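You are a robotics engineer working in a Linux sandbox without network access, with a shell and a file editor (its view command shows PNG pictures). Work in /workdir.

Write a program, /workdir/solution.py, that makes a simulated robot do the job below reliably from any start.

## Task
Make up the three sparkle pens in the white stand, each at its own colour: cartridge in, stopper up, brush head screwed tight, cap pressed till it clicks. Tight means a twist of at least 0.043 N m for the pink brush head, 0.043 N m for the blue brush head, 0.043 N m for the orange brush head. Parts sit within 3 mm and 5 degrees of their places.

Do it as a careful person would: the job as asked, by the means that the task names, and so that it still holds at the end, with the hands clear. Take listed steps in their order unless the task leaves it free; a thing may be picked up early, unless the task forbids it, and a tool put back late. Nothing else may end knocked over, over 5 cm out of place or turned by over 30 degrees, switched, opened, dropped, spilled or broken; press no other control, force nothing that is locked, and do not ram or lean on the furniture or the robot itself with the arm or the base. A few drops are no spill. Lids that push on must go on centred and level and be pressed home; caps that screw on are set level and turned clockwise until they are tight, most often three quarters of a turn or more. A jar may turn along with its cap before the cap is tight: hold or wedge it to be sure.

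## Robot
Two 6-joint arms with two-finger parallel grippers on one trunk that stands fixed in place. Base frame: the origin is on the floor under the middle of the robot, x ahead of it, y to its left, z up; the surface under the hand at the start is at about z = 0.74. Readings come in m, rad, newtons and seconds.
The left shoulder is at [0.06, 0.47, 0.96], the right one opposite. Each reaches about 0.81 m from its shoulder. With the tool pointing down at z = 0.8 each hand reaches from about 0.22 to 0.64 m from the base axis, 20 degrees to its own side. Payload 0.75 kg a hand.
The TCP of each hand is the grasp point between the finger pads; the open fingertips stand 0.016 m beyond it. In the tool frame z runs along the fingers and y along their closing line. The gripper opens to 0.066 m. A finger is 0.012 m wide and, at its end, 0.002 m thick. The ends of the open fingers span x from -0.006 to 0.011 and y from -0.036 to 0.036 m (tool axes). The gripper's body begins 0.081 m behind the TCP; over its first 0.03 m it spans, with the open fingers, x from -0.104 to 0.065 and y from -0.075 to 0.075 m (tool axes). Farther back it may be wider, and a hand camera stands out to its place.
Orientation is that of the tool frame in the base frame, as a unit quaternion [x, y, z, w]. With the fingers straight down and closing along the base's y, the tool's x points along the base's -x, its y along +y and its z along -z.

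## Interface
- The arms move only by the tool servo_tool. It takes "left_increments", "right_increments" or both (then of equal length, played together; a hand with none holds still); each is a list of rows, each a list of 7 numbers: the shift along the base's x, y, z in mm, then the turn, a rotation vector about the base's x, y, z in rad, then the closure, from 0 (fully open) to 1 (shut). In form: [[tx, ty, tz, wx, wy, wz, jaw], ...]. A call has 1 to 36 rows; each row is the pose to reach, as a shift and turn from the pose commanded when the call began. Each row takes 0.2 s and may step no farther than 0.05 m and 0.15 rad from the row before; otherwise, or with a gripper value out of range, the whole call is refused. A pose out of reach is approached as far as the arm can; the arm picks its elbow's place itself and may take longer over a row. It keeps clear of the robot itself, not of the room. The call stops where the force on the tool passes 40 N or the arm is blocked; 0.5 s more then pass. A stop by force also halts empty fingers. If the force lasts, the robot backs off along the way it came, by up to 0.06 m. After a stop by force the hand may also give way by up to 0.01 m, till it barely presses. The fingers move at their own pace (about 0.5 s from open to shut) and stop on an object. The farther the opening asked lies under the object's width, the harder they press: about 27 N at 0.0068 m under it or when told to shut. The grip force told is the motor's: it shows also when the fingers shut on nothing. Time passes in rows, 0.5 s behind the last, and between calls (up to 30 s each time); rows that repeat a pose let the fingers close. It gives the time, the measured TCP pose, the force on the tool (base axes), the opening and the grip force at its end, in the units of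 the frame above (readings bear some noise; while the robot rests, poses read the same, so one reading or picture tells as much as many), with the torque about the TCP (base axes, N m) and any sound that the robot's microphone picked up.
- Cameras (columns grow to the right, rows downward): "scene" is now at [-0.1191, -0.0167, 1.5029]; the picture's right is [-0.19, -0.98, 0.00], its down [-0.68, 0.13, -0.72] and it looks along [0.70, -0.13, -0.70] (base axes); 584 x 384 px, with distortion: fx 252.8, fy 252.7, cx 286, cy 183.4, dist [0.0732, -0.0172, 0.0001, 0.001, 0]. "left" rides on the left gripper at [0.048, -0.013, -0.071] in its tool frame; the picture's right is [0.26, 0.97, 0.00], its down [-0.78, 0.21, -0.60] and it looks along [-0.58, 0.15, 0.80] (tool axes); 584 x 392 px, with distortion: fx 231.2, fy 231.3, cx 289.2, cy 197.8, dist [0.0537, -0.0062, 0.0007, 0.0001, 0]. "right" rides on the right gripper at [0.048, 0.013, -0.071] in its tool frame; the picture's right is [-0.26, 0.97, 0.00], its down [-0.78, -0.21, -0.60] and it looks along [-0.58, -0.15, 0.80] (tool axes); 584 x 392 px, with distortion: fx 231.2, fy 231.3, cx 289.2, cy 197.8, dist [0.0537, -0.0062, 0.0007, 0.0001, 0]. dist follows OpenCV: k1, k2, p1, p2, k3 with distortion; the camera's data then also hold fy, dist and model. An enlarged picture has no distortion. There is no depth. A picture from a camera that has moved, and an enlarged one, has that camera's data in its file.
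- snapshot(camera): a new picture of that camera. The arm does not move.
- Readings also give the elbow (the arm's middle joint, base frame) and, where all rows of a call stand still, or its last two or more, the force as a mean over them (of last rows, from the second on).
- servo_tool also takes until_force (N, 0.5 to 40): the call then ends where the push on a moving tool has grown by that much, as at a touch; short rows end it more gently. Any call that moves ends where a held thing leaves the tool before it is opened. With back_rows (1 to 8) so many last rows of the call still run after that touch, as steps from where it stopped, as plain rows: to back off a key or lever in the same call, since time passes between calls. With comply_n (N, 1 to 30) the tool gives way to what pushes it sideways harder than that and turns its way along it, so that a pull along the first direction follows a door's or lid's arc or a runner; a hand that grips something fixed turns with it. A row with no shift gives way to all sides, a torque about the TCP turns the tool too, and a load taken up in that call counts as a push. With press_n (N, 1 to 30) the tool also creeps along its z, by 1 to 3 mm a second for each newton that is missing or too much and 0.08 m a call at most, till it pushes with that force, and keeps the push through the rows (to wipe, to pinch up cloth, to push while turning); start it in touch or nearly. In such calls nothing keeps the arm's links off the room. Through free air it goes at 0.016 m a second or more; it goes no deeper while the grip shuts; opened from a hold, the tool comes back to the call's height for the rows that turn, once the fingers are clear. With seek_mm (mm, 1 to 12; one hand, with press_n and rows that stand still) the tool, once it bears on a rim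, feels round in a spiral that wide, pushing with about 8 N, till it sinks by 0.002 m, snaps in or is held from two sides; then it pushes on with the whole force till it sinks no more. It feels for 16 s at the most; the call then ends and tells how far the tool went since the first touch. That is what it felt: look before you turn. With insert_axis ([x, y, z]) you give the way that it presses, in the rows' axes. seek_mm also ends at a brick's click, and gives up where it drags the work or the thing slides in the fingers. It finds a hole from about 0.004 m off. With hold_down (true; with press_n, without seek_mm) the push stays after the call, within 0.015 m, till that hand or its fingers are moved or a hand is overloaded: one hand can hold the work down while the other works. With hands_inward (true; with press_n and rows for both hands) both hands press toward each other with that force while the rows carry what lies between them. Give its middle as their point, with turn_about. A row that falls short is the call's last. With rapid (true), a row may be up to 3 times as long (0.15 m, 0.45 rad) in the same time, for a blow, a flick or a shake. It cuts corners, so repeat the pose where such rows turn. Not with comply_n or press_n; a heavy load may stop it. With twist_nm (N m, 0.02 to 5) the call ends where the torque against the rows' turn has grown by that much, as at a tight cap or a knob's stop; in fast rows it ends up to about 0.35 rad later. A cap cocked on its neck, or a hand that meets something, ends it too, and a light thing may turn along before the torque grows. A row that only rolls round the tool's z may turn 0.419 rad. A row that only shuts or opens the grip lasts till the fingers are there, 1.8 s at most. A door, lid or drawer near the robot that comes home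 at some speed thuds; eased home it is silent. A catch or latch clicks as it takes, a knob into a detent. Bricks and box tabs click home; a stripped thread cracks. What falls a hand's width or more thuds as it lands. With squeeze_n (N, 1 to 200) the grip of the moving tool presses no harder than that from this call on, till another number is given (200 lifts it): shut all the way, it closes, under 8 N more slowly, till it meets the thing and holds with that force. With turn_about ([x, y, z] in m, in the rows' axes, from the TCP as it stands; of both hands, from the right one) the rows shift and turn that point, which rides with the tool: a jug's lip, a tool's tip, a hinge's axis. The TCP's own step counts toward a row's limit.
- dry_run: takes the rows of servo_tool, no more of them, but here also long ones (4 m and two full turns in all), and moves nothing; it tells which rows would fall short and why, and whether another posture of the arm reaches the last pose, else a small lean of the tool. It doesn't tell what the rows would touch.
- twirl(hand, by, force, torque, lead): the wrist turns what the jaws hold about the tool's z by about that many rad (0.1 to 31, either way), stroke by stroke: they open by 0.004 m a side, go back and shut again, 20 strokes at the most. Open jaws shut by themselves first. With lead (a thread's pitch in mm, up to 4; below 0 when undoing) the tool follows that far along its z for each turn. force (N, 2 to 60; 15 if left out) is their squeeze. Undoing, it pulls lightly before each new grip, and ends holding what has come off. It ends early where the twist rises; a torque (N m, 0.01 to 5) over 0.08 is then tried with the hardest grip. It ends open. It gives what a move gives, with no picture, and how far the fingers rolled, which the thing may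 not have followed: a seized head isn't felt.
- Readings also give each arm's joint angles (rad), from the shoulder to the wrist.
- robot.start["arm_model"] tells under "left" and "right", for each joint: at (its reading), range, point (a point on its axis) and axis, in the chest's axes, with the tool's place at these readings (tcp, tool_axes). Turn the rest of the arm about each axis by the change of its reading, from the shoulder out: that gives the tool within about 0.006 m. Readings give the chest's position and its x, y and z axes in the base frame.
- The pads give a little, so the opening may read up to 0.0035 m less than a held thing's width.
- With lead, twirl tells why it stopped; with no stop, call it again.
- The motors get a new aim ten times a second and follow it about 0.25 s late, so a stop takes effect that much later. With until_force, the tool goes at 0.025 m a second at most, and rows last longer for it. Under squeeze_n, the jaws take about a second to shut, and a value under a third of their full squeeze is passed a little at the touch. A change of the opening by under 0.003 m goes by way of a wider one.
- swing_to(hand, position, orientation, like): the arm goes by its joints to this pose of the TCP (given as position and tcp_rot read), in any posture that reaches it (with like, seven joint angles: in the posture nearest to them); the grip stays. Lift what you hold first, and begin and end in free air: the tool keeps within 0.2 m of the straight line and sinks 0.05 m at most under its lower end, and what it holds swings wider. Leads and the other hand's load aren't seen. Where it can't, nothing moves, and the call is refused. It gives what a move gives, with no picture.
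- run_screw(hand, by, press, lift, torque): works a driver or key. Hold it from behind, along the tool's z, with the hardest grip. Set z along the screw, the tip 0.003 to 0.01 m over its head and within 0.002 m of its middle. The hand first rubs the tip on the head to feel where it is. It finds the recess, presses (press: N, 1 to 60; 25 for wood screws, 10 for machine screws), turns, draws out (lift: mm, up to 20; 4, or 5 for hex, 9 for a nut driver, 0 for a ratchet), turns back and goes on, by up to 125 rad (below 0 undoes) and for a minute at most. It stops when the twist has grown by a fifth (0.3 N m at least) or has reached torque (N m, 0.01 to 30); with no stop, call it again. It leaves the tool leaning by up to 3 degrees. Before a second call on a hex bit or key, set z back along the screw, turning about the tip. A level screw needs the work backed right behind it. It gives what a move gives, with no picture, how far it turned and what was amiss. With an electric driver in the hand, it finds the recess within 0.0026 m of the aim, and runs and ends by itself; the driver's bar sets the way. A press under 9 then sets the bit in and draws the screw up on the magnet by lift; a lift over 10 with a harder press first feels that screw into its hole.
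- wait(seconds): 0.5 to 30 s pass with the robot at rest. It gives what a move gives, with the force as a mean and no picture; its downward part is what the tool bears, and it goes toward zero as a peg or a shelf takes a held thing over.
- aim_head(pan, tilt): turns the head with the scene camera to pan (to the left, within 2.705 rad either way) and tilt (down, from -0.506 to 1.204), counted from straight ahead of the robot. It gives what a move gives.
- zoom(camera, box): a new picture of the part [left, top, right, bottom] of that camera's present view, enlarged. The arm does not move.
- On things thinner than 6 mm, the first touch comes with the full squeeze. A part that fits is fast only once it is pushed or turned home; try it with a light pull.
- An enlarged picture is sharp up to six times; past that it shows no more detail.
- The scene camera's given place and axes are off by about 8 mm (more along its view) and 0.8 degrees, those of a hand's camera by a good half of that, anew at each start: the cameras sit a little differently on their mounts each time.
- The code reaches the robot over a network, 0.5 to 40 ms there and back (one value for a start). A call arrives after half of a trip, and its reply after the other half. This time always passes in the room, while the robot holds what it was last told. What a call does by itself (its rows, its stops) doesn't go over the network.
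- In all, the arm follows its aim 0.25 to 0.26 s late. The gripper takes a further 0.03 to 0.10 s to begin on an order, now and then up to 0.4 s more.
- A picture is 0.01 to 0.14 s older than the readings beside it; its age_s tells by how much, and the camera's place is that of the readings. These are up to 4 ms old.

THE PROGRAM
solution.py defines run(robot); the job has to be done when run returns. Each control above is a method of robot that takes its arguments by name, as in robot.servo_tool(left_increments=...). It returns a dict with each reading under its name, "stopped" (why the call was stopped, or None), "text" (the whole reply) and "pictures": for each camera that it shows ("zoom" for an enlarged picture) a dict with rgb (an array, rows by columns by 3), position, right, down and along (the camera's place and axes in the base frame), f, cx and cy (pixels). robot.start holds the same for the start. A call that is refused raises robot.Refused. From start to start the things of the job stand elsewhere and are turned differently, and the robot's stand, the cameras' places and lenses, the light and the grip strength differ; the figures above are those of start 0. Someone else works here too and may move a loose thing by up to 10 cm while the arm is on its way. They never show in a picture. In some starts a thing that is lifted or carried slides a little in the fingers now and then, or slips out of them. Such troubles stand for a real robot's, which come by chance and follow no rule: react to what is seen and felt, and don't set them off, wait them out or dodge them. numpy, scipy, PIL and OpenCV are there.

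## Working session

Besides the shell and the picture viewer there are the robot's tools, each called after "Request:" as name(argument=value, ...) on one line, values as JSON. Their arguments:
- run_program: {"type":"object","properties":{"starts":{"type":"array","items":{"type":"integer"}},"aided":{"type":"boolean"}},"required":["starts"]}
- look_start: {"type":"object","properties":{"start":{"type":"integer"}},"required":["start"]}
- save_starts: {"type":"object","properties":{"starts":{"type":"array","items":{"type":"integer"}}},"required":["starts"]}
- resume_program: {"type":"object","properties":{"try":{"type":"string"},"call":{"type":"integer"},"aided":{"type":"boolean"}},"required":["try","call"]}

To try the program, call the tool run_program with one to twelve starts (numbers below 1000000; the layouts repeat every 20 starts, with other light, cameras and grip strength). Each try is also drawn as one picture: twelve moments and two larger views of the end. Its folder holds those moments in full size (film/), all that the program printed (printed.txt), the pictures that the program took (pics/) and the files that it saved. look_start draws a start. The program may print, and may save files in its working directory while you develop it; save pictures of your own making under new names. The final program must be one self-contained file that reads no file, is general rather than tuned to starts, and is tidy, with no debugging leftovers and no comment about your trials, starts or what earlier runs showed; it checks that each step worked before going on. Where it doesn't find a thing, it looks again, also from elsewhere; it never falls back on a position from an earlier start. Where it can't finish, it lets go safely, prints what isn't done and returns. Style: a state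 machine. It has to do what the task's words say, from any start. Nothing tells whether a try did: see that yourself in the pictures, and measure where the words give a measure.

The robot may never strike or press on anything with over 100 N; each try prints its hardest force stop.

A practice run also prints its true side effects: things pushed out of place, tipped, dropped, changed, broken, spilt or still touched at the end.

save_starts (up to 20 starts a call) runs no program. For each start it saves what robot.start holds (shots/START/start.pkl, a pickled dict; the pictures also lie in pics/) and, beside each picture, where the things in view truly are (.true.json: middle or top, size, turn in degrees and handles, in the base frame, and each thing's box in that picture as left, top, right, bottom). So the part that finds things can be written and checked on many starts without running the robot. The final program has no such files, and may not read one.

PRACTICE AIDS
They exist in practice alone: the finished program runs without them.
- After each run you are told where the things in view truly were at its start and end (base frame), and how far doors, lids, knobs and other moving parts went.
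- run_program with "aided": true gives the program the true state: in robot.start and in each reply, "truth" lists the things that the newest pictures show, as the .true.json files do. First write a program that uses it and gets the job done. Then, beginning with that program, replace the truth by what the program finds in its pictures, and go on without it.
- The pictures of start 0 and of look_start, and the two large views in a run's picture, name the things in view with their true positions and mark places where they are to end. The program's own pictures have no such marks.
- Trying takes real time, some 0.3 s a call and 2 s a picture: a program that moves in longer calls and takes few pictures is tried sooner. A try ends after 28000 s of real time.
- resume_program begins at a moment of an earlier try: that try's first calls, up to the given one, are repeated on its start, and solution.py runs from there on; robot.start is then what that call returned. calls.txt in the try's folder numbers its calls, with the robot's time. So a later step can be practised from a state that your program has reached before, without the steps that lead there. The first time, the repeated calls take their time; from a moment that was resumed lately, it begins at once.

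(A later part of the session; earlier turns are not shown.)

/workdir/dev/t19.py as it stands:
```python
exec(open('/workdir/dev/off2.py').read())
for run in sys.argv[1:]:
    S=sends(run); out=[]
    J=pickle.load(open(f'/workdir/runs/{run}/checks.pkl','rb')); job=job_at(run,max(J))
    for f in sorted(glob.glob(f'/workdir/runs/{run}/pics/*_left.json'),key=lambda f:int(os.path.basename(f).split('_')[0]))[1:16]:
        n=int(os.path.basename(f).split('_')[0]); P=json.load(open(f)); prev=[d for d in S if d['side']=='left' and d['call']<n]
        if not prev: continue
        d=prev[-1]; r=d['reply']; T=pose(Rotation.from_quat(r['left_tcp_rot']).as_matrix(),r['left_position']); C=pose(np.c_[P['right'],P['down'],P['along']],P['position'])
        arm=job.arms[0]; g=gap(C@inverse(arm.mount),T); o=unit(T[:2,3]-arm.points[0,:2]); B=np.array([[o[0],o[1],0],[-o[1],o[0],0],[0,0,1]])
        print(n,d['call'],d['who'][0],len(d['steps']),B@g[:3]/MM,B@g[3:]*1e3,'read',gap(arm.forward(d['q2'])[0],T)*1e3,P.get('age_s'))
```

```bash
cd /workdir && sed -n 1,360p src/e_job.py
```

```text
# ---------------------------------------------------------------- the job

class Handling(NamedTuple):
    """How a kind of part is gripped and put in. The last four are heights of its foot."""
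    height: float           # of the grip above the part's foot
    point: np.ndarray       # where that lies in the tool's frame
    opening: float
    squeeze: float
    play: float             # how far astray it may come to its place
    entry: float            # where it can first touch there
    caught: float           # where it is surely in
    release: float          # where it is let go
    seat: float             # where it rests then


def handling(height, point, opening, squeeze, play, *levels):
    return Handling(height * MM, np.array(point) * MM, opening * MM, squeeze, play * MM,
                    *(BOARD_Z + np.array(levels) * MM))


HANDLING = {
    "barrel": handling(66, (4.5, 0, 5), 34, 25, 0.65, 30, 24, 8, 6),
    "cartridge": handling(77.5, (5, 0, 9), 24, 14, 0.9, 99, 86, 37, 20.5),
    "head": handling(14, (5, 0, 9), 34, 18, 0.9, 102.5, 97.5, 92, 93),
    "cap": handling(26, (5, 0, 7), 32, 27, 1.5, 136, 118, 111, 108),
}
HOVER = 25 * MM                     # a held part is measured this far above its place
THREAD, PITCH = 900, 2 * MM         # degrees from the thread's start to its end; its advance in a turn
OVERTURN = THREAD + 540             # by this turn the fingers have long been slipping on a tight head
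TIGHT_TORQUE = 0.043
SCREW_OPENING = 40 * MM
ATTEMPTS = 8


class Plan(NamedTuple):
    merit: float
    arm: Arm
    grasp: np.ndarray
    point: np.ndarray       # of the grip, in the tool's frame
    goal: np.ndarray        # the part's pose where it is let go
    aside: bool             # the goal is only a better place to take it from


def standoff(tool):
    """The pose from which the open fingers go round a part, and to which they leave it."""
    return shifted(tool, 25 * MM * UP - 35 * MM * tool[:3, 2])


def at_height(frame, z):
    return shifted(frame, (z - frame[2, 3]) * UP)


def around(frame, low, high, radius):
    """The corners of a box round a stretch of a part's axis."""
    return apply(frame, list(product((-radius, radius), (-radius, radius), (low, high))))


class Job:
    """The state machine: each state is a method that returns the next state."""

    def __init__(self, robot):
        self.robot = robot
        self.arms = [Arm(robot, "left"), Arm(robot, "right")]
        self.board = self.stand = self.scene_fix = None
        self.sockets, self.loose, self.mounted = {}, {}, {}
        self.fixtures = np.zeros((0, 4))
        self.steps, self.done, self.failures = [], set(), Counter()
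        self.part = self.plan = self.taken_from = None
        self.examined = self.misses = self.turned = 0
        self.felt_home = False
        self.dice = np.random.default_rng(0)

    def run(self):
        state, mishaps = self.clear_view, 0
        while state and mishaps < 80:
            try:
                state = state()
            except (Trouble, self.robot.Refused) as trouble:
                print(f"{' '.join(self.part or ['setting up'])}: {trouble}")
                self.failures[self.part] += 1
                state, mishaps = self.recover, mishaps + 1
        missing = [f"{colour} {kind}" for colour, kind in product(TINTS, SHAPES) if (colour, kind) not in self.done]
        print("Not done: " + ", ".join(missing) if missing else "All three pens are made up.")

    # what is known of the room

    @property
    def shape(self):
        return SHAPES[self.part[1]]

    @property
    def handling(self):
        return HANDLING[self.part[1]]

    def whim(self):
        """A little chance in each choice once something has gone wrong, so that it is not done the same way again."""
        return self.dice.uniform(0, 2 * min(self.failures[self.part] + self.misses // 2, 3))

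    def other(self, arm):
        return self.arms[arm is self.arms[0]]

    def surroundings(self, hands=(), ignore=(), hand_balls=HAND_BALLS):
        """The fixtures, the stand, the parts but for those to ignore, and hands at the given poses."""
        top = apply(self.stand, lattice(STAND_HALF - 2 * MM, 8 * MM)).reshape(-1, 3) - 3 * MM * UP
        balls = [self.fixtures, np.c_[top, np.full(len(top), 3 * MM)]]
        balls += [SHAPES[part[1]].balls(frame) for part, frame in {**self.loose, **self.mounted}.items()
                  if part not in ignore]
        balls += [np.c_[apply(tool, hand_balls[:, :3]), hand_balls[:, 3]] for tool in hands]
        return Surroundings(self.board, np.concatenate(balls))

    def pen(self):
        return [part for part in self.mounted if part[0] == self.part[0]]

    def place(self):
        """The point over which the present part goes in."""
        colour, kind = self.part
        if kind == "barrel":
            return apply(self.stand, self.sockets[colour])
        if kind == "cap":
            return apply(self.mounted[colour, "head"], 25 * MM * UP)
        return apply(self.mounted[colour, "barrel"], SHAPES["barrel"].length * UP)

    def spot(self, view, colour, kinds, centre, reach):
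        """The loose parts of one colour in a picture; its label and its other known parts are passed over."""
        label = np.array(list(product((-30, -11), (-19, 19), (2, -20)))) * MM + self.sockets[colour]
        known = [apply(self.stand, label)]
        known += [around(frame, 0, SHAPES[part[1]].length + 2 * MM, SHAPES[part[1]].radius + 1 * MM)
                  for part, frame in {**self.loose, **self.mounted}.items() if part[0] == colour and part[1] not in kinds]
        return find_parts(view, self.board, colour, kinds, known, centre, reach)

    def refine(self, views, frame, spin=0.15):
        """The present part's pose, from pictures that show it at rest near frame."""
        lying, barrel = is_lying(frame), self.part[1] == "barrel"
        rise = 1.5 if lying or frame[2, 3] > BOARD_Z + 2 * MM else 0.2
        spread = doubt(np.array([2.5, 2.5, rise]) * MM, 0.03 if lying else 0.012, spin if lying or barrel else 1e-4)
        return fit_outline(views, self.shape.shown(self.part[0], frame), frame, spread)

    def view_of(self, arm, frame, margin):
        return arm.look(self.board, around(frame, -margin, self.shape.length + margin, self.shape.radius + margin))

    # moving about

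    def go(self, arm, target):
        if np.abs(gap(target, arm.tool)).max() > 0.012:
            arm.travel(self.surroundings([self.other(arm).tool]).route(arm, target))

    def parked(self, arm):
        return tool_pose(np.array([0.30, arm.sign * 0.56, 1.08]), arm.sign * 10, 0)

    def park(self, *arms):
        for arm in sorted(arms, key=lambda arm: -arm.sign * arm.tool[1, 3]):
            self.go(arm, self.parked(arm))

    def reach_round(self, arm, grasp, point):
        """From the stand-off, bring the open fingers round a part."""
        above = at_height(grasp, arm.tool[2, 3] - 15 * MM)
        arm.travel([above])
        arm.settle(above, point, within=1.5 * MM, height=4 * MM, tries=6)
        free = arm.lower(grasp, point, step=7 * MM)
        if arm.miss(grasp, point)[2] < -5 * MM:
            raise Trouble("the fingers met something")
        if free:
            arm.settle(grasp, point, within=1.4 * MM, height=2 * MM, angle=0.03, tries=5)

    def let_go(self, arm):
        arm.carried = None
        arm.set_jaws(self.handling.opening)
        arm.travel([shifted(arm.tool, 20 * MM * UP), standoff(arm.tool)], pace=12 * MM)

    def watch(self, worker, tools, point):
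        """Bring the other hand's camera to where it sees the point from across the worker's."""
        arm, ignore = self.other(worker), self.pen() + [self.part]
        room, sight = self.surroundings(tools), self.surroundings(tools[:1], ignore, HAND_BALLS[2:])
        along = heading_of(point - apply(tools[0], worker.mount[:3, 3]))
        options = []
        for heading, elevation, distance in product(range(-180, 180, 15), (30, 42), (0.19, 0.23, 0.28, 0.34)):
            tool, across = camera_on(arm, point, heading, elevation, distance), abs(np.sin(np.radians(heading - along)))
            if across > 0.4 and sight.in_sight(apply(tool, arm.mount[:3, 3]), point):
                merit = room.merit(arm, [tool], OPENING, enough=50 * MM)
                stays = np.abs(gap(tool, arm.tool)).max() < 0.06
                merit += 12 * across - 30 * distance + elevation / 12 + 3 * stays + self.whim()
                options.append((merit, tool, stays))
        best = best_of(options)
        if best is None:
            self.park(arm)
            return [worker]
        if not best[2]:
            self.go(arm, best[1])
        if arm.jaw:
            arm.set_jaws(OPENING)
        return [worker, arm]

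    # planning

    def grasps(self, frame):
        """The tool's poses that grip the present part with level jaws, each with the grip's place in the tool."""
        how = self.handling
        centre = apply(frame, how.height * UP)
        if is_lying(frame):
            top = heading_of(frame[:3, 2])
            for heading, tilt in product((top, top + 180), range(-40, 51, 5)):
                lean, room = np.radians(abs(tilt)), 0.72 * self.shape.radius
                depth = min(17 * MM - how.point[2], (room - 5 * MM * np.sin(lean)) / np.cos(lean))
                point = np.array([how.point[0], 0, 17 * MM - depth])
                yield tool_pose(centre, heading, tilt, point), point
        else:
            step = 60 if self.part[1] == "barrel" else 15
            for heading, tilt in product(heading_of(frame[:3, 0]) + np.arange(0, 360, step), range(15, 51, 5)):
                yield tool_pose(centre, heading, tilt, how.point), how.point

    def picks(self, frame):
        """(merit, arm, grasp, point) for every way to pick the present part up, the best first."""
        room, options = self.surroundings(ignore=[self.part]), []
        for arm, (grasp, point) in product(self.arms, list(self.grasps(frame))):
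            tools = [grasp, standoff(grasp), shifted(grasp, 35 * MM * UP)]
            options.append((room.merit(arm, tools, self.handling.opening) + self.whim(), arm, grasp, point))
        return sorted((option for option in options if np.isfinite(option[0])), key=lambda option: -option[0])

    def goals(self, room, arm, held):
        """(merit, pose) for every way round in which the arm can put the part in, held so."""
        how = self.handling
        for spin in heading_of(self.stand[:3, 0]) + np.arange(0, 360, 60 if self.part[1] == "barrel" else 15):
            goal = at_height(upright(self.place(), spin), how.release)
            last = goal @ inverse(held)
            tools = [last, standoff(last), at_height(goal, how.entry + HOVER + 8 * MM) @ inverse(held)]
            yield room.merit(arm, tools, how.opening) + self.whim(), goal

    def plan_direct(self, frame):
        """The best way to take the present part from frame to its place in one grip."""
        room, plans, tried = self.surroundings(ignore=self.pen() + [self.part]), [], set()
        for merit, arm, grasp, point in self.picks(frame):
            held = inverse(grasp) @ frame
            lean = np.degrees(np.arctan2(-held[0, 2], -held[2, 2]))
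            if (arm.side, round(lean / 5)) not in tried and abs(lean) < 96:
                tried.add((arm.side, round(lean / 5)))
                plans += [Plan(merit + onward - abs(lean - 28) / 12, arm, grasp, point, goal, False)
                          for onward, goal in self.goals(room, arm, held)]
        return best_of(plans)

    def free_poses(self, arm, frame, held):
        """Poses on open board at which the arm can put the part down as it lay, the best first."""
        room, middle = self.surroundings(ignore=[self.part]), apply(frame, self.shape.middle)
        places = apply(self.board, lattice(BOARD_HALF - 50 * MM, 30 * MM)).reshape(-1, 3)
        space = np.minimum(cdist(places[:, :2], room.balls[:, :2]).min(1), places[:, 0] - DECK_EDGE - 40 * MM)
        liking = np.minimum(space, 70 * MM) - 0.1 * np.linalg.norm(places - [0.36, arm.sign * 0.12, BOARD_Z], axis=1)
        rise = self.shape.radius if is_lying(frame) else self.shape.middle[2]
        options = []
        for place, spin in product(places[np.argsort(-liking)[:8]], np.radians(range(0, 360, 30))):
            goal = shifted(turned_about(frame, UP * spin, middle), place + rise * UP - middle)
            tool = goal @ inverse(held)
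            tools = [tool, standoff(tool), shifted(tool, HOVER * UP)]
            options.append((room.merit(arm, tools, self.handling.opening) + self.whim(), goal))
        return sorted((option for option in options if np.isfinite(option[0])), key=lambda option: -option[0])

    def plan_aside(self, frame):
        """A way to move the present part to where it can be taken from in one grip."""
        picks = sorted(self.picks(frame), key=lambda pick: -pick[0] - 6 * abs(pick[2][2, 2]))
        for merit, arm, grasp, point in picks[:3]:
            plans = []
            for _, goal in self.free_poses(arm, frame, inverse(grasp) @ frame)[:24]:
                onward = self.plan_direct(goal)
                if onward:
                    plans.append(Plan(onward.merit, arm, grasp, point, goal, True))
            if plans:
                return best_of(plans)
        return None

    def plan_strokes(self, centre):
        """The arm, and its tool's poses through the longest clear clockwise stroke about the head."""
        how, room, options = self.handling, self.surroundings(ignore=self.pen()), []
        for arm, tilt in product(self.arms, range(15, 51, 5)):
            tools = [tool_pose(centre, heading, tilt, how.point) for heading in range(180, -180, -10)]
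            merits = [room.merit(arm, [tool], SCREW_OPENING) for tool in tools]
            for first, count in product(range(36), range(4, 11)):
                chosen = np.arange(first, first + count) % 36
                merit = min(merits[k] for k in chosen) + 12 * np.log(count - 1) - abs(tilt - 28) / 12
                options.append((merit, arm, [tools[k] for k in chosen]))
        for merit, arm, tools in sorted(options, key=lambda option: -option[0]):
            if np.isfinite(merit + room.merit(arm, [standoff(tools[0]), standoff(tools[-1])], SCREW_OPENING)):
                return arm, tools
        raise Trouble("neither hand can turn it")

    # states: setting up

    def clear_view(self):
        for arm in self.arms:
            arm.set_jaws(OPENING)
            arm.travel([at_height(arm.tool, 1.05), self.parked(arm)])
        return self.find_board

    def find_board(self):
        """Find the board, and by its grid how the scene camera truly points."""
        ahead = np.array([0.42, 0.0, BOARD_Z])
        for pan, tilt in ((0, 0.85), (0.3, 0.85), (-0.3, 0.85), (0, 1.0), (0, 0.7)):
            self.robot.aim_head(pan=pan, tilt=tilt)
            wide = View(self.robot.snapshot(camera="scene")["pictures"]["scene"])
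            wide.balance(upright(ahead))
            board, contrast = find_rectangle(wide, -wide.paint("wood"), ahead, BOARD_HALF, 4 * MM, range(-10, 11))
            view = panorama(self.robot, wide, board)
            fit = fit_grid(view, board, True) if contrast > 0.2 else None
            if fit:
                view.frame = fit[0]
                view.balance(board)
                heading = heading_of(board[:3, 0])
                seen = find_rectangle(view, -view.paint("wood"), board[:3, 3], BOARD_HALF, 4 * MM, [heading])[0]
                cells = np.round(apply(inverse(board), seen[:3, 3]) / GRID) * GRID
                shift = (view.told[:3, 3] - view.eye) * [1, 1, 0]
                self.board = upright(apply(board, cells) + shift, heading)
                self.scene_fix = shifted(view.frame, shift) @ inverse(view.told)
                view.frame = self.scene_fix @ view.told
                if self.take_stock(view):
                    return self.calibrate
        raise Trouble("the board with the stand is not to be seen")

    def take_stock(self, view):
        """Note where the stand, the fixtures and the loose parts are. False where the stand does not show."""
        centre = self.board[:3, 3]
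        stand, contrast = find_rectangle(view, -view.paint("dim"), centre + (STAND_Z - BOARD_Z) * UP, STAND_HALF, 2 * MM,
                                         heading_of(self.board[:3, 0]) + np.arange(-45, 46, 3))
        stand = max((stand, turned_about(stand, np.pi * UP, stand[:3, 3])), key=lambda s: label_colours(view, s).sum())
        labels = label_colours(view, stand)
        if contrast < 0.2 or labels.max(0).min() < 0.4 or len(set(labels.argmax(0))) < 3:
            return False
        if self.stand is None or np.linalg.norm(stand[:3, 3] - self.stand[:3, 3]) > 6 * MM:
            self.mounted = {part: stand @ inverse(self.stand) @ frame for part, frame in self.mounted.items()}
            self.stand, self.sockets = stand, dict(zip(TINTS, SOCKETS[labels.argmax(0)]))
        self.fixtures, self.loose = find_fixtures(view, self.board), {}
        for colour in TINTS:
            kinds = [kind for kind in SHAPES if (colour, kind) not in self.mounted]
            for kind, frame in self.spot(view, colour, kinds, centre, np.inf).items():
                self.loose[colour, kind] = frame
        return True

    def calibrate(self):
        """Learn from a few views of the grid how each hand truly lies; the labels tell one cell from the next."""
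        labels = [(colour, apply(self.stand, socket + LABEL)) for colour, socket in self.sockets.items()]
        cells = lattice([2 * GRID] * 2, GRID).reshape(-1, 3) @ self.board[:3, :3].T
        for arm in self.arms:
            for x, y, z, heading, tilt in ((-120, 100, 170, -40, 5), (-80, 140, 170, -85, 5), (-130, 200, 150, 5, 15),
                                           (-80, 80, 140, -55, 40), (-130, 100, 150, -20, 30)):
                point = self.stand[:3, 3] + np.array([x, arm.sign * y, z]) * MM
                arm.travel([tool_pose(point, arm.sign * heading, tilt)])
                arm.send([np.zeros(6)])
                view = arm.glance(self.board)
                fit = fit_grid(view, self.board, True)
                if fit:
                    view.frame = fit[0]
                    shown = [sum(label_shows(view, colour, label - cell) for colour, label in labels) for cell in cells]
                    if max(shown) > 1.4:
                        arm.calibrate(arm.q, shifted(fit[0], cells[np.argmax(shown)]), fit[1])
            if len(arm.sightings) < 3:
                raise Trouble(f"the {arm.side} hand's camera does not make out the grid")
            self.park(arm)
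        for kind in SHAPES:
            source = np.mean([frame[:3, 3] for part, frame in self.loose.items() if part[1] == kind] or [UP], axis=0)
            distance = {colour: np.linalg.norm(apply(self.stand, s) - source) for colour, s in self.sockets.items()}
            self.steps += [(colour, kind) for colour in sorted(TINTS, key=distance.get, reverse=True)]
        return self.survey
```

```bash
cd /workdir && sed -n 360,700p src/e_job.py
```

```text
        return self.survey

    # states: finding a part

    def survey(self):
        """With the hands out of the way, choose the next part and look the board over."""
        self.park(*self.arms)
        before = dict(zip(list(SHAPES)[1:], SHAPES))
        left = [(colour, kind) for colour, kind in self.steps
                if (colour, kind) not in self.done and self.failures[colour, kind] < ATTEMPTS
                and (kind not in before or (colour, before[kind]) in self.done)]
        if not left:
            return None
        self.part, self.examined, self.misses = left[0], 0, 0
        if self.part in self.mounted:
            return self.inspect
        view = panorama(self.robot, View(self.robot.snapshot(camera="scene")["pictures"]["scene"]), self.board)
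        view.frame = self.scene_fix @ view.told
        view.balance(self.board)
        self.take_stock(view)
        if self.part not in self.loose or self.failures[self.part] % 3 == 2:
            return self.search
        return self.examine if self.part[1] == "barrel" or is_lying(self.loose[self.part]) else self.choose_grasp

    def search(self):
        """Look for the part with the hands' cameras, place by place."""
        colour, kind = self.part
        kinds = [other for other in SHAPES if (colour, other) not in self.mounted]
        last = self.loose.pop(self.part, self.stand if self.taken_from is None else self.taken_from)[:3, 3]
        places = apply(self.board, [(x, y, 0) for x in (-0.08, 0.11) for y in np.linspace(-0.36, 0.36, 6)])
        for place in sorted(places, key=lambda place: np.linalg.norm(place - last)):
            room = self.surroundings()
            best = best_of((room.merit(arm, [tool], OPENING, enough=40 * MM) + 4 * abs(tool[0, 1]), arm, tool)
                           for arm, heading in product(self.arms, range(-180, 180, 20))
                           for tool in [camera_on(arm, place, heading, 55, 0.27)])
            if best:
                _, arm, tool = best
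                self.park(self.other(arm))
                self.go(arm, tool)
                arm.set_jaws(OPENING)
                view = arm.look(self.board, around(upright(place), 0, 0.05, 0.1))
                found = self.spot(view, colour, kinds, place, 0.14)
                if kind in found:
                    self.loose[self.part] = found[kind]
                    return self.examine
        raise Trouble("it is not to be found")

    def examine(self):
        """See from two sides how the part stands or lies, and how it is turned."""
        frame, (colour, kind) = self.loose[self.part], self.part
        self.examined += 1
        if self.examined > 4:
            raise Trouble("it does not stay where it is seen")
        middle, room, options = apply(frame, self.shape.middle), self.surroundings(), []
        end_on = kind == "cap" and is_lying(frame)
        headings = heading_of(frame[:3, 2]) + np.array([0, 180]) if end_on else range(0, 360, 20)
        sight = self.surroundings(ignore=[self.part])
        for arm, heading, elevation, distance in product(self.arms, headings, (35, 48), (0.17, 0.21, 0.26)):
            tools = [camera_on(arm, middle, heading + side, elevation, distance) for side in (-15, 15)]
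            clear = sum(sight.in_sight(apply(tool, arm.mount[:3, 3]), middle + 8 * MM * UP) for tool in tools)
            merit = room.merit(arm, tools, OPENING, enough=30 * MM)
            options.append((merit + 4 * clear - 40 * distance + self.whim(), arm, tools))
        best = best_of(options)
        if best is None:
            return self.choose_grasp
        _, arm, tools = best
        self.park(self.other(arm))
        arm.set_jaws(OPENING)
        views = []
        for tool in tools:
            self.go(arm, tool)
            views.append(self.view_of(arm, frame, 18 * MM))
        guesses = [frame] + [guess for view in views for guess in self.spot(view, colour, [kind], middle, 0.06).values()]
        if kind == "barrel":
            guesses = [guess @ upright(np.zeros(3), spin) for guess in guesses for spin in (0, 20, 40)]
        fit = max((self.refine(views, guess) for guess in guesses), key=lambda fit: fit.support)
        if fit.share < 0.35:
            raise Trouble("it is not where it was seen")
        self.loose[self.part] = frame = fit.frame
        if kind == "cap" and is_lying(frame):
            top_is_near = frame[:3, 2] @ (views[0].eye + views[1].eye - 2 * middle) > 0
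            if not end_on or abs(frame[:3, 2] @ unit((views[0].eye + views[1].eye - 2 * middle) * [1, 1, 0])) < 0.8:
                return self.examine
            if end_is_closed(views, apply(frame, self.shape.length * top_is_near * UP), frame[:3, 2]) != top_is_near:
                self.loose[self.part] = turned_about(frame, np.pi * UP, apply(frame, self.shape.middle))
        return self.choose_grasp

    # states: bringing it to its place

    def choose_grasp(self):
        frame = self.loose[self.part]
        self.plan = self.plan_direct(frame) or self.plan_aside(frame)
        if self.plan is None:
            raise Trouble("neither hand can take it")
        return self.approach

    def approach(self):
        """Stand off the part, and see that it is still there."""
        arm, frame = self.plan.arm, self.loose[self.part]
        self.park(self.other(arm))
        arm.set_jaws(self.handling.opening, squeeze_n=self.handling.squeeze)
        self.go(arm, standoff(self.plan.grasp))
        arm.send([np.zeros(6)])
        fit = self.refine([self.view_of(arm, frame, 12 * MM)], frame, spin=0.02)
        shift = apply(fit.frame, self.handling.height * UP) - apply(frame, self.handling.height * UP)
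        if fit.share < 0.38 or np.linalg.norm(shift) > 6 * MM:
            return self.examine
        self.plan = self.plan._replace(grasp=shifted(self.plan.grasp, shift))
        self.loose[self.part] = shifted(frame, shift)
        return self.pick

    def pick(self):
        arm, grasp = self.plan.arm, self.plan.grasp
        self.reach_round(arm, grasp, self.plan.point)
        arm.set_jaws(0)
        if not 1.3 * self.shape.radius < arm.width < 2 * self.shape.radius + 2 * MM:
            raise Trouble("the fingers did not close on it")
        self.taken_from, self.turned, self.felt_home = self.loose.pop(self.part), 0, False
        arm.carried = Carried(self.shape, inverse(grasp) @ self.taken_from)
        foot = arm.carried.held[:3, 3]
        for _ in range(4):
            arm.nudge(np.r_[arm.miss(grasp, foot)[:2], 9 * MM], foot)
        return self.put_aside if self.plan.aside else self.align

    def put_aside(self):
        arm, grip = self.plan.arm, self.plan.point
        tool = self.plan.goal @ inverse(arm.carried.held)
        self.go(arm, shifted(tool, HOVER * UP))
        arm.settle(shifted(tool, 18 * MM * UP), grip, within=2 * MM, height=4 * MM, tries=4)
        arm.lower(shifted(tool, -1 * MM * UP), grip, give=5 * MM, steer=0.6)
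        self.loose[self.part], self.examined = self.plan.goal, 0
        self.let_go(arm)
        return self.examine if self.failures[self.part] < ATTEMPTS else self.survey

    def holding_at(self, z):
        """The tool's pose that holds the part plumb over its place, with its foot at that height."""
        heading = heading_of(self.plan.goal[:3, 0])
        if self.part[1] == "barrel":
            heading -= (heading - heading_of(self.stand[:3, 0]) + 30) % 60 - 30
        return at_height(upright(self.place(), heading), z) @ inverse(self.plan.arm.carried.held)

    def measure_place(self, views):
        colour, kind = self.part
        slack = np.array([2, 2, 0.2]) * MM
        if kind == "barrel":
            empty = [("dim", SOCKET + socket) for other, socket in self.sockets.items() if (other, kind) not in self.mounted]
            fit = fit_outline(views, empty, self.stand, doubt(slack, 1e-4, 0.02))
        else:
            base = (colour, "head" if kind == "cap" else "barrel")
            frame = self.mounted[base]
            fit = fit_outline(views, SHAPES[base[1]].painted(colour, STAND_Z - frame[2, 3]), frame, doubt(slack, 0.012))
        if fit.share < 0.33:
            raise Trouble("its place is not to be made out")
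        if kind == "barrel":
            self.stand = fit.frame
        else:
            self.mounted[base] = fit.frame

    def measure_hold(self, arm, views):
        """Find how the part sits in the fingers: it may have slid along their pads and swung between them."""
        frame, (x, y, z), none = arm.tool @ arm.carried.held, arm.tool[:3, :3].T, np.zeros(3)
        spin = 0.12 if self.part[1] == "barrel" else 1e-4
        for wider in (1, 2.5):
            spread = np.c_[np.r_[x * 3 * MM * wider, none], np.r_[z * 3 * MM * wider, none], np.r_[y * 1 * MM, none],
                           np.r_[none, y * 0.05 * wider], np.r_[none, np.cross(y, UP) * 0.015], np.r_[none, UP * spin]]
            fit = fit_outline(views, self.shape.painted(self.part[0]), frame, spread, self.handling.height * UP)
            if fit.share > 0.4:
                arm.carried = Carried(self.shape, inverse(arm.tool) @ fit.frame)
                return np.linalg.norm(fit.frame[:3, 3] - frame[:3, 3])
        raise Trouble("it is not to be made out in the fingers")

    def align(self):
        """Hold the part over its place, and measure both with two cameras."""
        arm, how = self.plan.arm, self.handling
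        for _ in range(3):
            hover, last = self.holding_at(how.entry + HOVER), self.holding_at(how.release)
            if not np.isfinite(self.surroundings(ignore=self.pen()).merit(arm, [hover, last], how.opening)):
                raise Trouble("it sits in the fingers so that it can't be put in")
            self.go(arm, shifted(hover, 6 * MM * UP))
            entry = np.r_[self.place()[:2], how.entry]
            cameras = self.watch(arm, [hover, last, standoff(last)], entry + 10 * MM * UP)
            arm.settle(hover, arm.carried.held[:3, 3], within=1.5 * MM, height=3 * MM, tries=6)
            top = HOVER + min(self.shape.length, 60 * MM)
            views = [camera.look(self.board, around(upright(entry), -52 * MM, top, 14 * MM)) for camera in cameras]
            self.measure_place(views)
            if self.measure_hold(arm, views) < 4 * MM:
                break
        return self.insert

    def insert(self):
        """Come down plumb over the place. Where the part is astray just above the rim, rise and come down again."""
        arm, how, kind = self.plan.arm, self.handling, self.part[1]
        foot, gate = arm.carried.held[:3, 3], self.holding_at(how.entry + 1.5 * MM)
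        for patience in np.linspace(1, 2, 7):
            arm.lower(gate, foot, give=12 * MM)
            if np.linalg.norm(arm.miss(gate, foot)[:2]) < patience * how.play:
                break
            arm.nudge(22 * MM * UP, foot)
        arm.lower(self.holding_at(how.caught - 4.5 * MM), foot, step=3.5 * MM, steer=0.8)
        if apply(arm.tool, foot)[2] > how.caught:
            self.misses += 1
            arm.travel([self.holding_at(how.entry + HOVER)], pace=8 * MM)
            if self.misses % 4 == 0:
                raise Trouble("it does not go in")
            return self.align
        self.mounted[self.part] = at_height(arm.tool @ arm.carried.held, how.seat)
        if kind != "head":
            arm.lower(self.holding_at(how.release), foot, step=7 * MM, steer=0.4, give=10 * MM)
        if kind == "cap":
            return self.press
        self.let_go(arm)
        return self.inspect

    def press(self):
        """Push the cap down, a newton or so at a time, till it clicks."""
        arm, how = self.plan.arm, self.handling
        seated, foot, pushed = self.holding_at(how.seat), arm.carried.held[:3, 3], 0
        while not self.felt_home and pushed < 75 * MM and arm.miss(seated, foot)[2] < 7 * MM:
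            before = arm.tool[2, 3]
            reply = arm.send([np.r_[0.5 * arm.miss(seated, foot)[:2], -3 * MM, 0, 0, 0]])
            self.felt_home = any(sound in reply["text"] for sound in ("snap", "click"))
            pushed += 3 * MM - (before - arm.tool[2, 3])
        for _ in range(int(pushed / (4 * MM))):
            if arm.miss(seated, foot)[2] < -1.5 * MM:
                break
            arm.send([np.r_[0.5 * arm.miss(seated, foot)[:2], 4 * MM, 0, 0, 0]])
        self.let_go(arm)
        return self.inspect

    def screw(self):
        """Turn the head stroke by stroke till it holds the fingers back by more than the torque that is asked.

        Fingers that slip for long roll off the collar, so the strokes are short near the thread's end.
        """
        how = self.handling
        arm, tools = self.plan_strokes(np.r_[self.place()[:2], how.seat + 8.5 * MM])
        self.plan = self.plan._replace(arm=arm)
        self.park(self.other(arm))
        arm.set_jaws(SCREW_OPENING, squeeze_n=how.squeeze)
        self.go(arm, standoff(tools[0]))
        self.reach_round(arm, tools[0], how.point)
        at, twists = 0, []
        while not self.felt_home and self.turned < OVERTURN:
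            if at > len(tools) - 3:
                arm.travel(tools[at - 1::-1])
                at = 0
            arm.settle(tools[at], how.point, within=1.5 * MM, height=2 * MM, angle=0.03, tries=5)
            arm.set_jaws(0)
            if abs(arm.width - 17.5 * MM) > 2.5 * MM:
                raise Trouble("the fingers did not close on it")
            stroke = tools[at + 1:][:max(2, int(0.9 * THREAD - self.turned) // 10)]
            at, self.turned = at + len(stroke), self.turned + 10 * len(stroke)
            arm.travel(stroke)
            twists.append(arm.twist())
            self.felt_home = len(twists) > 6 and min(twists[-3:]) - np.median(twists[:-3]) > TIGHT_TORQUE
            arm.set_jaws(SCREW_OPENING)
        self.let_go(arm)
        return self.inspect

    def measure_seat(self, z):
        """The pose of the part that has been put in, with its foot near that height, as both cameras see it."""
        arm, (colour, kind) = self.plan.arm, self.part
        frame = upright(np.r_[self.place()[:2], z], heading_of(self.mounted[self.part][:3, 0]))
        sunk = max(0, self.handling.entry - z) * self.shape.long
        points = around(frame, sunk - 8 * MM, self.shape.length + 14 * MM, 14 * MM)
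        if np.linalg.norm(arm.tool[:3, 3] - points.mean(0)) > 0.2:
            self.watch(self.other(arm), [self.other(arm).tool], points.mean(0))
        views = [camera.look(self.board, points) for camera in self.watch(arm, [arm.tool], points.mean(0))]
        pieces = [piece for piece in self.shape.painted(colour, sunk) if np.ptp(piece[1][:, 2]) > 0]
        for wider in (1, 3):
            spread = doubt(np.array([1.5, 1.5, 3]) * MM * wider, 0.03, 0.03 * (kind == "barrel") + 1e-4)
            fit = fit_outline(views, pieces, frame, spread, (sunk + self.shape.length) / 2 * UP)
            if fit.share > 0.36:
                return fit.frame
        del self.mounted[self.part]
        raise Trouble("it is not in its place")

    def inspect(self):
        """See whether the part sits where it belongs."""
        how, (colour, kind) = self.handling, self.part
        due = how.seat - PITCH * min(self.turned, THREAD) / 360
        self.mounted[self.part] = frame = self.measure_seat(due)
        sits = frame[2, 3] - due < (2.5 * MM if self.felt_home or self.shape.long else 1.3 * MM)
        if sits and (kind != "head" or self.felt_home or self.turned >= OVERTURN):
            self.done.add(self.part)
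            print(f"{colour} {kind}: in place")
            return self.survey
        on_thread = kind == "head" and frame[2, 3] < how.seat + 2 * MM
        if not sits and (self.turned or not on_thread):
            self.failures[self.part] += 1
            self.turned, self.felt_home = max(0, round((how.seat - frame[2, 3]) / PITCH * 360)), False
        if self.failures[self.part] >= ATTEMPTS:
            return self.survey
        if on_thread:
            return self.screw
        self.loose[self.part] = self.mounted.pop(self.part)
        return self.choose_grasp

    # states: when something has gone wrong

    def recover(self):
        """Draw back from the trouble. A part that is still in hand is kept; all else is let go."""
        if not self.steps:
            return self.clear_view if self.failures[None] < 3 else None
        arm = self.plan.arm if self.plan else None
        if arm and arm.carried and self.part not in self.mounted:
            if self.failures[self.part] < ATTEMPTS + 3:
                if apply(arm.tool, arm.carried.held[:3, 3])[2] < self.handling.entry + 15 * MM:
                    arm.travel([shifted(arm.tool, HOVER * UP)], pace=8 * MM)
                self.park(self.other(arm))
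                return self.replan
            arm.carried = None
            arm.lower(at_height(arm.tool, BOARD_Z), self.plan.point, give=5 * MM)
        for arm in self.arms:
            if arm.tool[2, 3] < 0.92 or arm.width < 20 * MM:
                self.let_go(arm)
        return self.survey

    def replan(self):
        """Try the place from another side; where that has not helped, put the part down and take it afresh."""
        arm, failures = self.plan.arm, self.failures[self.part]
        onward = best_of(self.goals(self.surroundings(ignore=self.pen()), arm, arm.carried.held))
        if onward and failures % 3 and failures < ATTEMPTS:
            self.plan = self.plan._replace(goal=onward[1], aside=False)
            return self.align
        aside = best_of(self.free_poses(arm, self.taken_from, arm.carried.held))
        if aside is None:
            raise Trouble("there is no room to put it down")
        self.plan = self.plan._replace(goal=aside[1], aside=True)
        return self.put_aside


def run(robot):
    Job(robot).run()
```

```bash
cd /workdir && cat dev/log.py dev/off2.py dev/x2.py; python3 dev/t19.py 029_start26 029_start35
```

```text
# ================= dev harness (not part of the final program)
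import pickle,time,traceback
np.set_printoptions(suppress=True,precision=1,linewidth=200)
LOG=open('log.txt','w'); SHOTS=[]; JOB=[None]; T0=time.time(); TRUTH=[]
def log(*a): print(*a,file=LOG,flush=True)
def clock(): return max(a.reply['clock'] for a in JOB[0].arms)
def brief(f): return f"{(f[:3,3]/MM).round(1)} ax{np.degrees(f[:2,2]).round(1)} h{heading_of(f[:3,0] if not is_lying(f) else f[:3,2]):.1f}"
_fit=fit_outline
def fit_outline(views,pieces,frame,spread,pivot=None):
    r=_fit(views,pieces,frame,spread,pivot)
    import sys; who=sys._getframe(1).f_code.co_name
    for v in views:
        if not hasattr(v,'no'):
            v.no=len(SHOTS); d={k:x for k,x in v.__dict__.items() if k!='paints'}; d['rgb']=cv2.imencode('.png',v.rgb)[1]; SHOTS.append(d)
    FITS.append(dict(who=who,views=[v.no for v in views],pieces=pieces,frame=frame,spread=spread,pivot=pivot,fit=tuple(r),part=JOB[0].part))
    log(f'   fit#{len(FITS)-1} {who} {brief(r.frame)} d{((r.frame-frame)[:3,3]/MM).round(1)} share {r.share:.2f} len {r.support/MM:.0f}')
    return r
FITS=[]
def _wrap(cls,name,after):
    f=getattr(cls,name)
    def g(self,*a,**k):
        n=CALLS[0]; r=f(self,*a,**k); after(self,r,CALLS[0]-n,*a,**k); return r
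    setattr(cls,name,g)
CALLS=[0]
def _sent(self,r,n,steps,**k):
    extra=[l for l in r['text'].split('\n') if not l.startswith(('left','right','chest','head pan','clock'))]
    if extra: log('   !!',self.side,extra)
    if VERB: log('      ',self.side[0],len(steps),(steps[-1][:3]/MM).round(1),(self.tool[:3,3]/MM).round(1),r[self.side+'_force'],r[self.side+'_torque'],self.width)
VERB=False
_wrap(Arm,'send',_sent)
SENDS=[]; _send=Arm.send
def send(self,steps,**k):
    import sys; d=dict(side=self.side,q=self.q,load=self.load.copy(),steps=np.array(steps),jaw=self.jaw,state=STATE[0],call=CALLS[0]+BASE[0]+1,who=[sys._getframe(i).f_code.co_name for i in (1,2)],carried=bool(self.carried),errors=self.errors)
    if d['who'][0]=='nudge': L=sys._getframe(1).f_locals; d['shift']=L['shift']; d['point']=L['in_tool']; d['spin']=L['spin']
    try: return _send(self,steps,**k)
    finally: d.update(q2=self.q,reply={k:x for k,x in self.reply.items() if k.startswith(self.side) or k=='clock'}); SENDS.append(d)
Arm.send=send
_wrap(Arm,'settle',lambda s,r,n,t,p,**k: log(f'   settle {r} n{n} miss{(s.miss(t,p)/MM).round(1)} rot{np.degrees(gap(t,s.tool)[3:]).round(1)}'))
_wrap(Arm,'lower',lambda s,r,n,t,p,**k: log(f'   lower {r} n{n} miss{(s.miss(t,p)/MM).round(1)} F{s.reply[s.side+"_force"]}'))
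_wrap(Arm,'set_jaws',lambda s,r,n,w,**k: w==0 and log(f'   shut {s.width/MM:.1f} {s.reply[s.side+"_finger_force"]}N'))
def tl(t): return f"h{heading_of(np.cross(t[:3,1],UP)):.0f} t{np.degrees(np.arccos(-t[2,2]))*np.sign(np.cross(t[:3,1],UP)@t[:3,2]):.0f}"
_wrap(Arm,'twist',lambda s,r,n: log(f'   twist {r:.3f} turned {JOB[0].turned} w{s.width/MM:.1f} at{(apply(s.tool,HANDLING["head"].point)[:2]-JOB[0].place()[:2])/MM} z{(apply(s.tool,HANDLING["head"].point)[2]-BOARD_Z)/MM:.1f}',[round(-np.array(d['reply'][s.side+'_torque'])@s.tool[:3,2],2) for d in SENDS[-4:]]))
_wrap(Job,'plan_strokes',lambda s,r,n,c: log('   strokes',r[0].side,tl(r[1][0]),tl(r[1][-1])))
_wrap(Job,'watch',lambda s,r,n,w,t,p: log('   watch',len(r),tl(r[-1].tool),f'{np.linalg.norm(apply(r[-1].tool,r[-1].mount[:3,3])-p):.2f}'))
_wrap(Job,'take_stock',lambda s,r,n,v: log('   stock',r,brief(s.stand) if r else '',' '.join(f"{c[0]}{k[:3]}({f[0,3]/MM:.0f},{f[1,3]/MM:.0f}{'L%.0f'%heading_of(f[:3,2]) if is_lying(f) else ''})" for (c,k),f in s.loose.items()),len(s.fixtures)))
_stock=Job.take_stock
def take_stock(self,view):
    r=_stock(self,view); d={k:x for k,x in view.__dict__.items() if k!='paints'}; d['rgb']=cv2.imencode('.jpg',view.rgb,[cv2.IMWRITE_JPEG_QUALITY,95])[1]; SHOTS.append(d); log('   pano shot',len(SHOTS)-1); return r
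Job.take_stock=take_stock
class Proxy:
    def __init__(s,r): s.r=r; s.Refused=r.Refused; s.start=r.start
    def __getattr__(s,n):
        f=getattr(s.r,n)
        def g(**k):
            CALLS[0]+=1; r=f(**k)
            if r.get('truth'): TRUTH[:]=r['truth']
            return r
        return g
STATE=['']
def _state(name):
    f=getattr(Job,name)
    def g(self):
        STATE[0]=name
        rb=self.robot; self.robot=None
        for a in self.arms: a.robot=None
        st=dict(self.__dict__,arms=[dict(a.__dict__,carried=a.carried and a.carried.held) for a in self.arms],plan=self.plan and tuple(self.plan._replace(arm=self.plan.arm.side)))
        CHECKS[CALLS[0]+BASE[0]]=pickle.dumps((name,st)); self.robot=rb
        for a in self.arms: a.robot=rb
        log(f'[{CALLS[0]+BASE[0]} t={clock():.0f} r={time.time()-T0:.0f}] {name} {self.part}')
        try: r=f(self)
        except Exception as e: log('   EXC',repr(e)); raise
        if name=='choose_grasp': p=self.plan; log(f'   plan {p.merit:.1f} {p.arm.side} {tl(p.grasp)} -> {tl(p.goal@inverse(self.loose[self.part])@p.grasp)} aside={p.aside}')
        if name=='calibrate': [log('   cal',len(a.sightings),np.degrees(a.errors[:6]),a.errors[6:12]/MM) for a in self.arms]
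        if STOP and STOP(self,name): return None
        return r
    setattr(Job,name,g)
CHECKS={}; BASE=[0]; STOP=None; RESUME=None
for _n in 'clear_view find_board calibrate survey search examine choose_grasp approach pick put_aside align insert press screw inspect recover replan'.split(): _state(_n)
def run(robot):
    robot=Proxy(robot)
    if RESUME:
        name,st=pickle.loads(pickle.load(open(f'/workdir/runs/{RESUME[0]}/checks.pkl','rb'))[RESUME[1]]); BASE[0]=RESUME[1]
        job=Job.__new__(Job); job.__dict__.update(st); job.robot=robot; arms=[]
        for d in st['arms']:
            a=Arm.__new__(Arm); a.__dict__.update(d); a.robot=robot; a.carried=None if d['carried'] is None else Carried(SHAPES[job.part[1]],d['carried']); arms.append(a)
        job.arms=arms; job.failures=Counter(job.failures); [job.__dict__.setdefault(k,x) for k,x in dict(turned=0,felt_home=False,dice=np.random.default_rng(0)).items()]
        if job.plan: job.plan=Plan(*job.plan); job.plan=job.plan._replace(arm=arms[job.plan.arm=='right'])
        first=getattr(job,name); job.clear_view=first
    else: job=Job(robot)
    JOB[0]=job
    try: job.run()
    finally:
        pickle.dump((SHOTS,FITS),open('fits.pkl','wb')); pickle.dump((SENDS,robot.start.get('arm_model'),robot.start.get('chest position')),open('sends.pkl','wb')); pickle.dump(CHECKS,open('checks.pkl','wb')); log('end',clock(),time.time()-T0)
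exec(open('/workdir/dev/off.py').read())
exec(open('/workdir/src/e_job.py').read())
def pic(path):
    J=json.load(open(path[:-4]+'.json')); J['rgb']=np.array(Image.open(path).convert('RGB')); return J
class Replay:
    def __init__(s,run,first):
        s.files=sorted(glob.glob(f'/workdir/runs/{run}/pics/*.png')); s.k=[i for i,f in enumerate(s.files) if int(os.path.basename(f)[:-4].split('_')[0])>=first][0]
    def nxt(s):
        f=s.files[s.k]; s.k+=1; return pic(f)
    def snapshot(s,camera): return dict(pictures={camera:s.nxt()})
    def zoom(s,camera,box): return dict(pictures=dict(zoom=s.nxt()))
def job_at(run,call):
    name,st=pickle.loads(pickle.load(open(f'/workdir/runs/{run}/checks.pkl','rb'))[call])
    job=Job.__new__(Job); job.__dict__.update(st); arms=[]
    for d in st['arms']:
        a=Arm.__new__(Arm); a.__dict__.update(d); a.carried=None if d['carried'] is None else Carried(SHAPES[job.part[1]],d['carried']); arms.append(a)
    job.arms=arms
    if job.plan: job.plan=Plan(*job.plan); job.plan=job.plan._replace(arm=arms[job.plan.arm=='right'])
    return job
def fits(run):
    S,F=pickle.load(open(f'/workdir/runs/{run}/fits.pkl','rb')); V=[]
    for d in S:
        v=View.__new__(View); v.__dict__.update(d); v.rgb=cv2.imdecode(d['rgb'],1); v.paints={}; V.append(v)
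    return V,F
def sends(run):
    S,model,chest=pickle.load(open(f'/workdir/runs/{run}/sends.pkl','rb')); return S
def insert(self):
    arm, how = self.plan.arm, self.handling; other=self.other(arm); out=unit(arm.tool[:2,3]-arm.points[0,:2]); B=np.array([[out[0],out[1],0],[-out[1],out[0],0],[0,0,1]])
    def measure(tag):
        entry = np.r_[self.place()[:2], how.entry]
        before=apply(arm.tool,arm.carried.held[:3,3])-self.place(); p0=self.place()
        views = [camera.look(self.board, around(upright(entry), -52 * MM, 85*MM, 14 * MM)) for camera in (arm,other)]
        mid=apply(arm.tool,arm.carried.held[:3,3])-self.place()
        cam=gap(views[0].frame,arm.tool@arm.true_mount()@inverse(arm.tool@arm.true_mount())@views[0].frame)
        if tag=='hover': self.measure_place(views)
        self.measure_hold(arm,views)
        after=apply(arm.tool,arm.carried.held[:3,3])-self.place()
        log('X',tag,'joints',B@before/MM,'recal',B@(mid-before)/MM,'seen-joints',B@(after-before)/MM,'place',B@(self.place()-p0)/MM)
    for k in range(4):
        foot=arm.carried.held[:3,3]
        if k: measure('hover')
        arm.lower(self.holding_at(how.entry+4*MM),foot,give=12*MM); measure('gate')
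        arm.nudge(27*MM*UP,foot)
        if k<2: arm.settle(self.holding_at(how.entry+HOVER), foot, within=1.5 * MM, height=3 * MM, tries=6)
    return None
Job.insert=insert
136 135 calibrate 1 [ -3.9  -59.57   7.11] [ 14.45 -15.66 813.74] read [ 0.01  0.03 -0.02 -0.34 -0.55 -0.74] 0.081
139 138 calibrate 1 [ 74.22 -16.09  12.34] [  -15.51   239.87 -1563.79] read [-0.04  0.02 -0.01 -0.08 -0.22  0.53] 0.092
143 141 calibrate 1 [-116.75   49.5    21.27] [-124.26  386.04 1045.36] read [-0.   -0.   -0.01  0.18 -0.73 -0.03] 0.089
146 144 calibrate 1 [ 43.5   20.16 -23.27] [   2.19 -149.34 -623.52] read [ 0.   -0.03 -0.01  0.12 -1.32  1.05] 0.105
150 146 travel 26 [-126.09 -366.05 -150.61] [-213.23 -510.65 -536.78] read [-0.   -0.03 -0.02  0.05 -0.17 -0.01] 0.08
192 189 approach 1 [ 36.07  48.81 -32.32] [ -485.91  -169.58 -1989.24] read [ 0.04  0.01 -0.02 -0.32  0.65 -1.01] 0.076
195 194 nudge 2 [ 1.39 59.18  3.17] [ -300.71  -253.44 -1498.85] read [ 0.03 -0.02 -0.04  0.24 -0.42 -0.09] 0.089
203 202 nudge 3 [-9.44  1.86 46.53] [ 25.76  -3.92 -10.83] read [-0.01 -0.   -0.   -0.04 -0.5   0.05] 0.087
227 226 nudge 1 [ 0.66 -2.4  12.54] [-0.94 11.44  0.14] read [-0.02  0.02 -0.01  0.01 -0.53  0.08] 0.095
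263 249 travel 29 [ -75.2  -538.43 -222.17] [ -211.79  -187.55 -1227.09] read [-0.02  0.02 -0.02  0.39 -0.15 -0.01] 0.08
288 287 nudge 2 [-27.74 -52.94  30.81] [276.8  -93.45 405.9 ] read [ 0.01  0.   -0.01 -0.   -0.27  0.21] 0.081
291 290 nudge 3 [  5.71 -57.58  31.87] [ 319.83 -113.92  899.19] read [ 0.    0.01 -0.02 -0.51 -0.38 -0.24] 0.097
297 296 nudge 2 [-92.24 119.14  13.12] [   2.72  -30.31 1432.69] read [-0.02  0.02 -0.01 -0.94 -0.79  0.73] 0.085
324 323 nudge 1 [-1.25  0.29 47.09] [ -2.47  37.18 -23.8 ] read [ 0.02 -0.01 -0.01 -0.11  0.64  0.06] 0.077
353 352 travel 12 [   9.39 -261.67   18.04] [243.78  62.64 798.46] read [ 0.03 -0.01 -0.01 -0.46  0.84 -0.05] 0.099
17 16 travel 10 [  2.21 -51.31  -6.05] [ 52.88  31.12 874.56] read [ 0.03 -0.05 -0.02 -0.4  -0.47 -0.08] 0.052
20 19 travel 17 [76.08 20.68 13.02] [ -124.88   132.64 -1573.17] read [ 0.01  0.   -0.01 -0.65 -0.64  0.37] 0.05
24 23 calibrate 1 [-124.08    4.52   16.08] [-212.03  414.97 1021.52] read [-0.03 -0.01  0.01  1.03  0.67  0.81] 0.027
28 26 calibrate 1 [ 30.54  48.23 -18.14] [  82.46 -163.31 -596.75] read [ 0.02 -0.02  0.    0.16  0.23 -0.16] 0.044
31 28 travel 30 [-204.76 -490.8  -147.83] [-175.3  -458.67 -496.13] read [ 0.01 -0.02  0.05  0.42  1.4  -0.22] 0.047
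67 64 approach 1 [ 17.45  40.34 -18.41] [-32.44  14.97  62.92] read [ 0.01  0.    0.01  0.75 -0.1  -1.37] 0.043
70 69 nudge 2 [-11.18  63.95  12.74] [-34.26   9.8  582.54] read [ 0.    0.01  0.02 -0.89  0.4  -0.4 ] 0.025
76 75 nudge 3 [ 4.76 23.7  44.53] [-15.59 -11.69   4.27] read [ 0.02 -0.    0.01 -0.02  0.84 -1.26] 0.053
100 99 nudge 2 [ 3.19  0.43 17.41] [ 0.38  7.24 -0.87] read [ 0.02 -0.01  0.01  0.66  0.99 -0.11] 0.054
141 136 travel 4 [-128.77 -631.49 -226.15] [ -510.12  -508.96 -1141.69] read [ 0.02  0.    0.04 -0.83  1.18 -0.35] 0.042
171 167 nudge 1 [-128.69   85.4   -13.88] [ -15.01   67.87 1263.29] read [ 0.03 -0.    0.01  0.26  1.2  -0.89] 0.037
192 191 nudge 2 [1.47 1.46 6.73] [-1.92 21.86 -4.76] read [ 0.03 -0.07 -0.01  0.16  0.6  -0.23] 0.024
236 235 approach 1 [ 110.79 -152.58  -13.64] [   9.43 -208.76 -534.  ] read [-0.01  0.02  0.01 -0.02  0.5  -0.8 ] 0.039
266 265 nudge 1 [-127.83  105.82   23.24] [-22.78  40.16 545.81] read [ 0.02 -0.01 -0.    0.96 -0.29 -0.47] 0.05
285 284 nudge 1 [ 4.1   0.71 26.6 ] [ 22.94  50.06 -99.42] read [ 0.03 -0.03 -0.01  0.68  0.1  -0.04] 0.026
```

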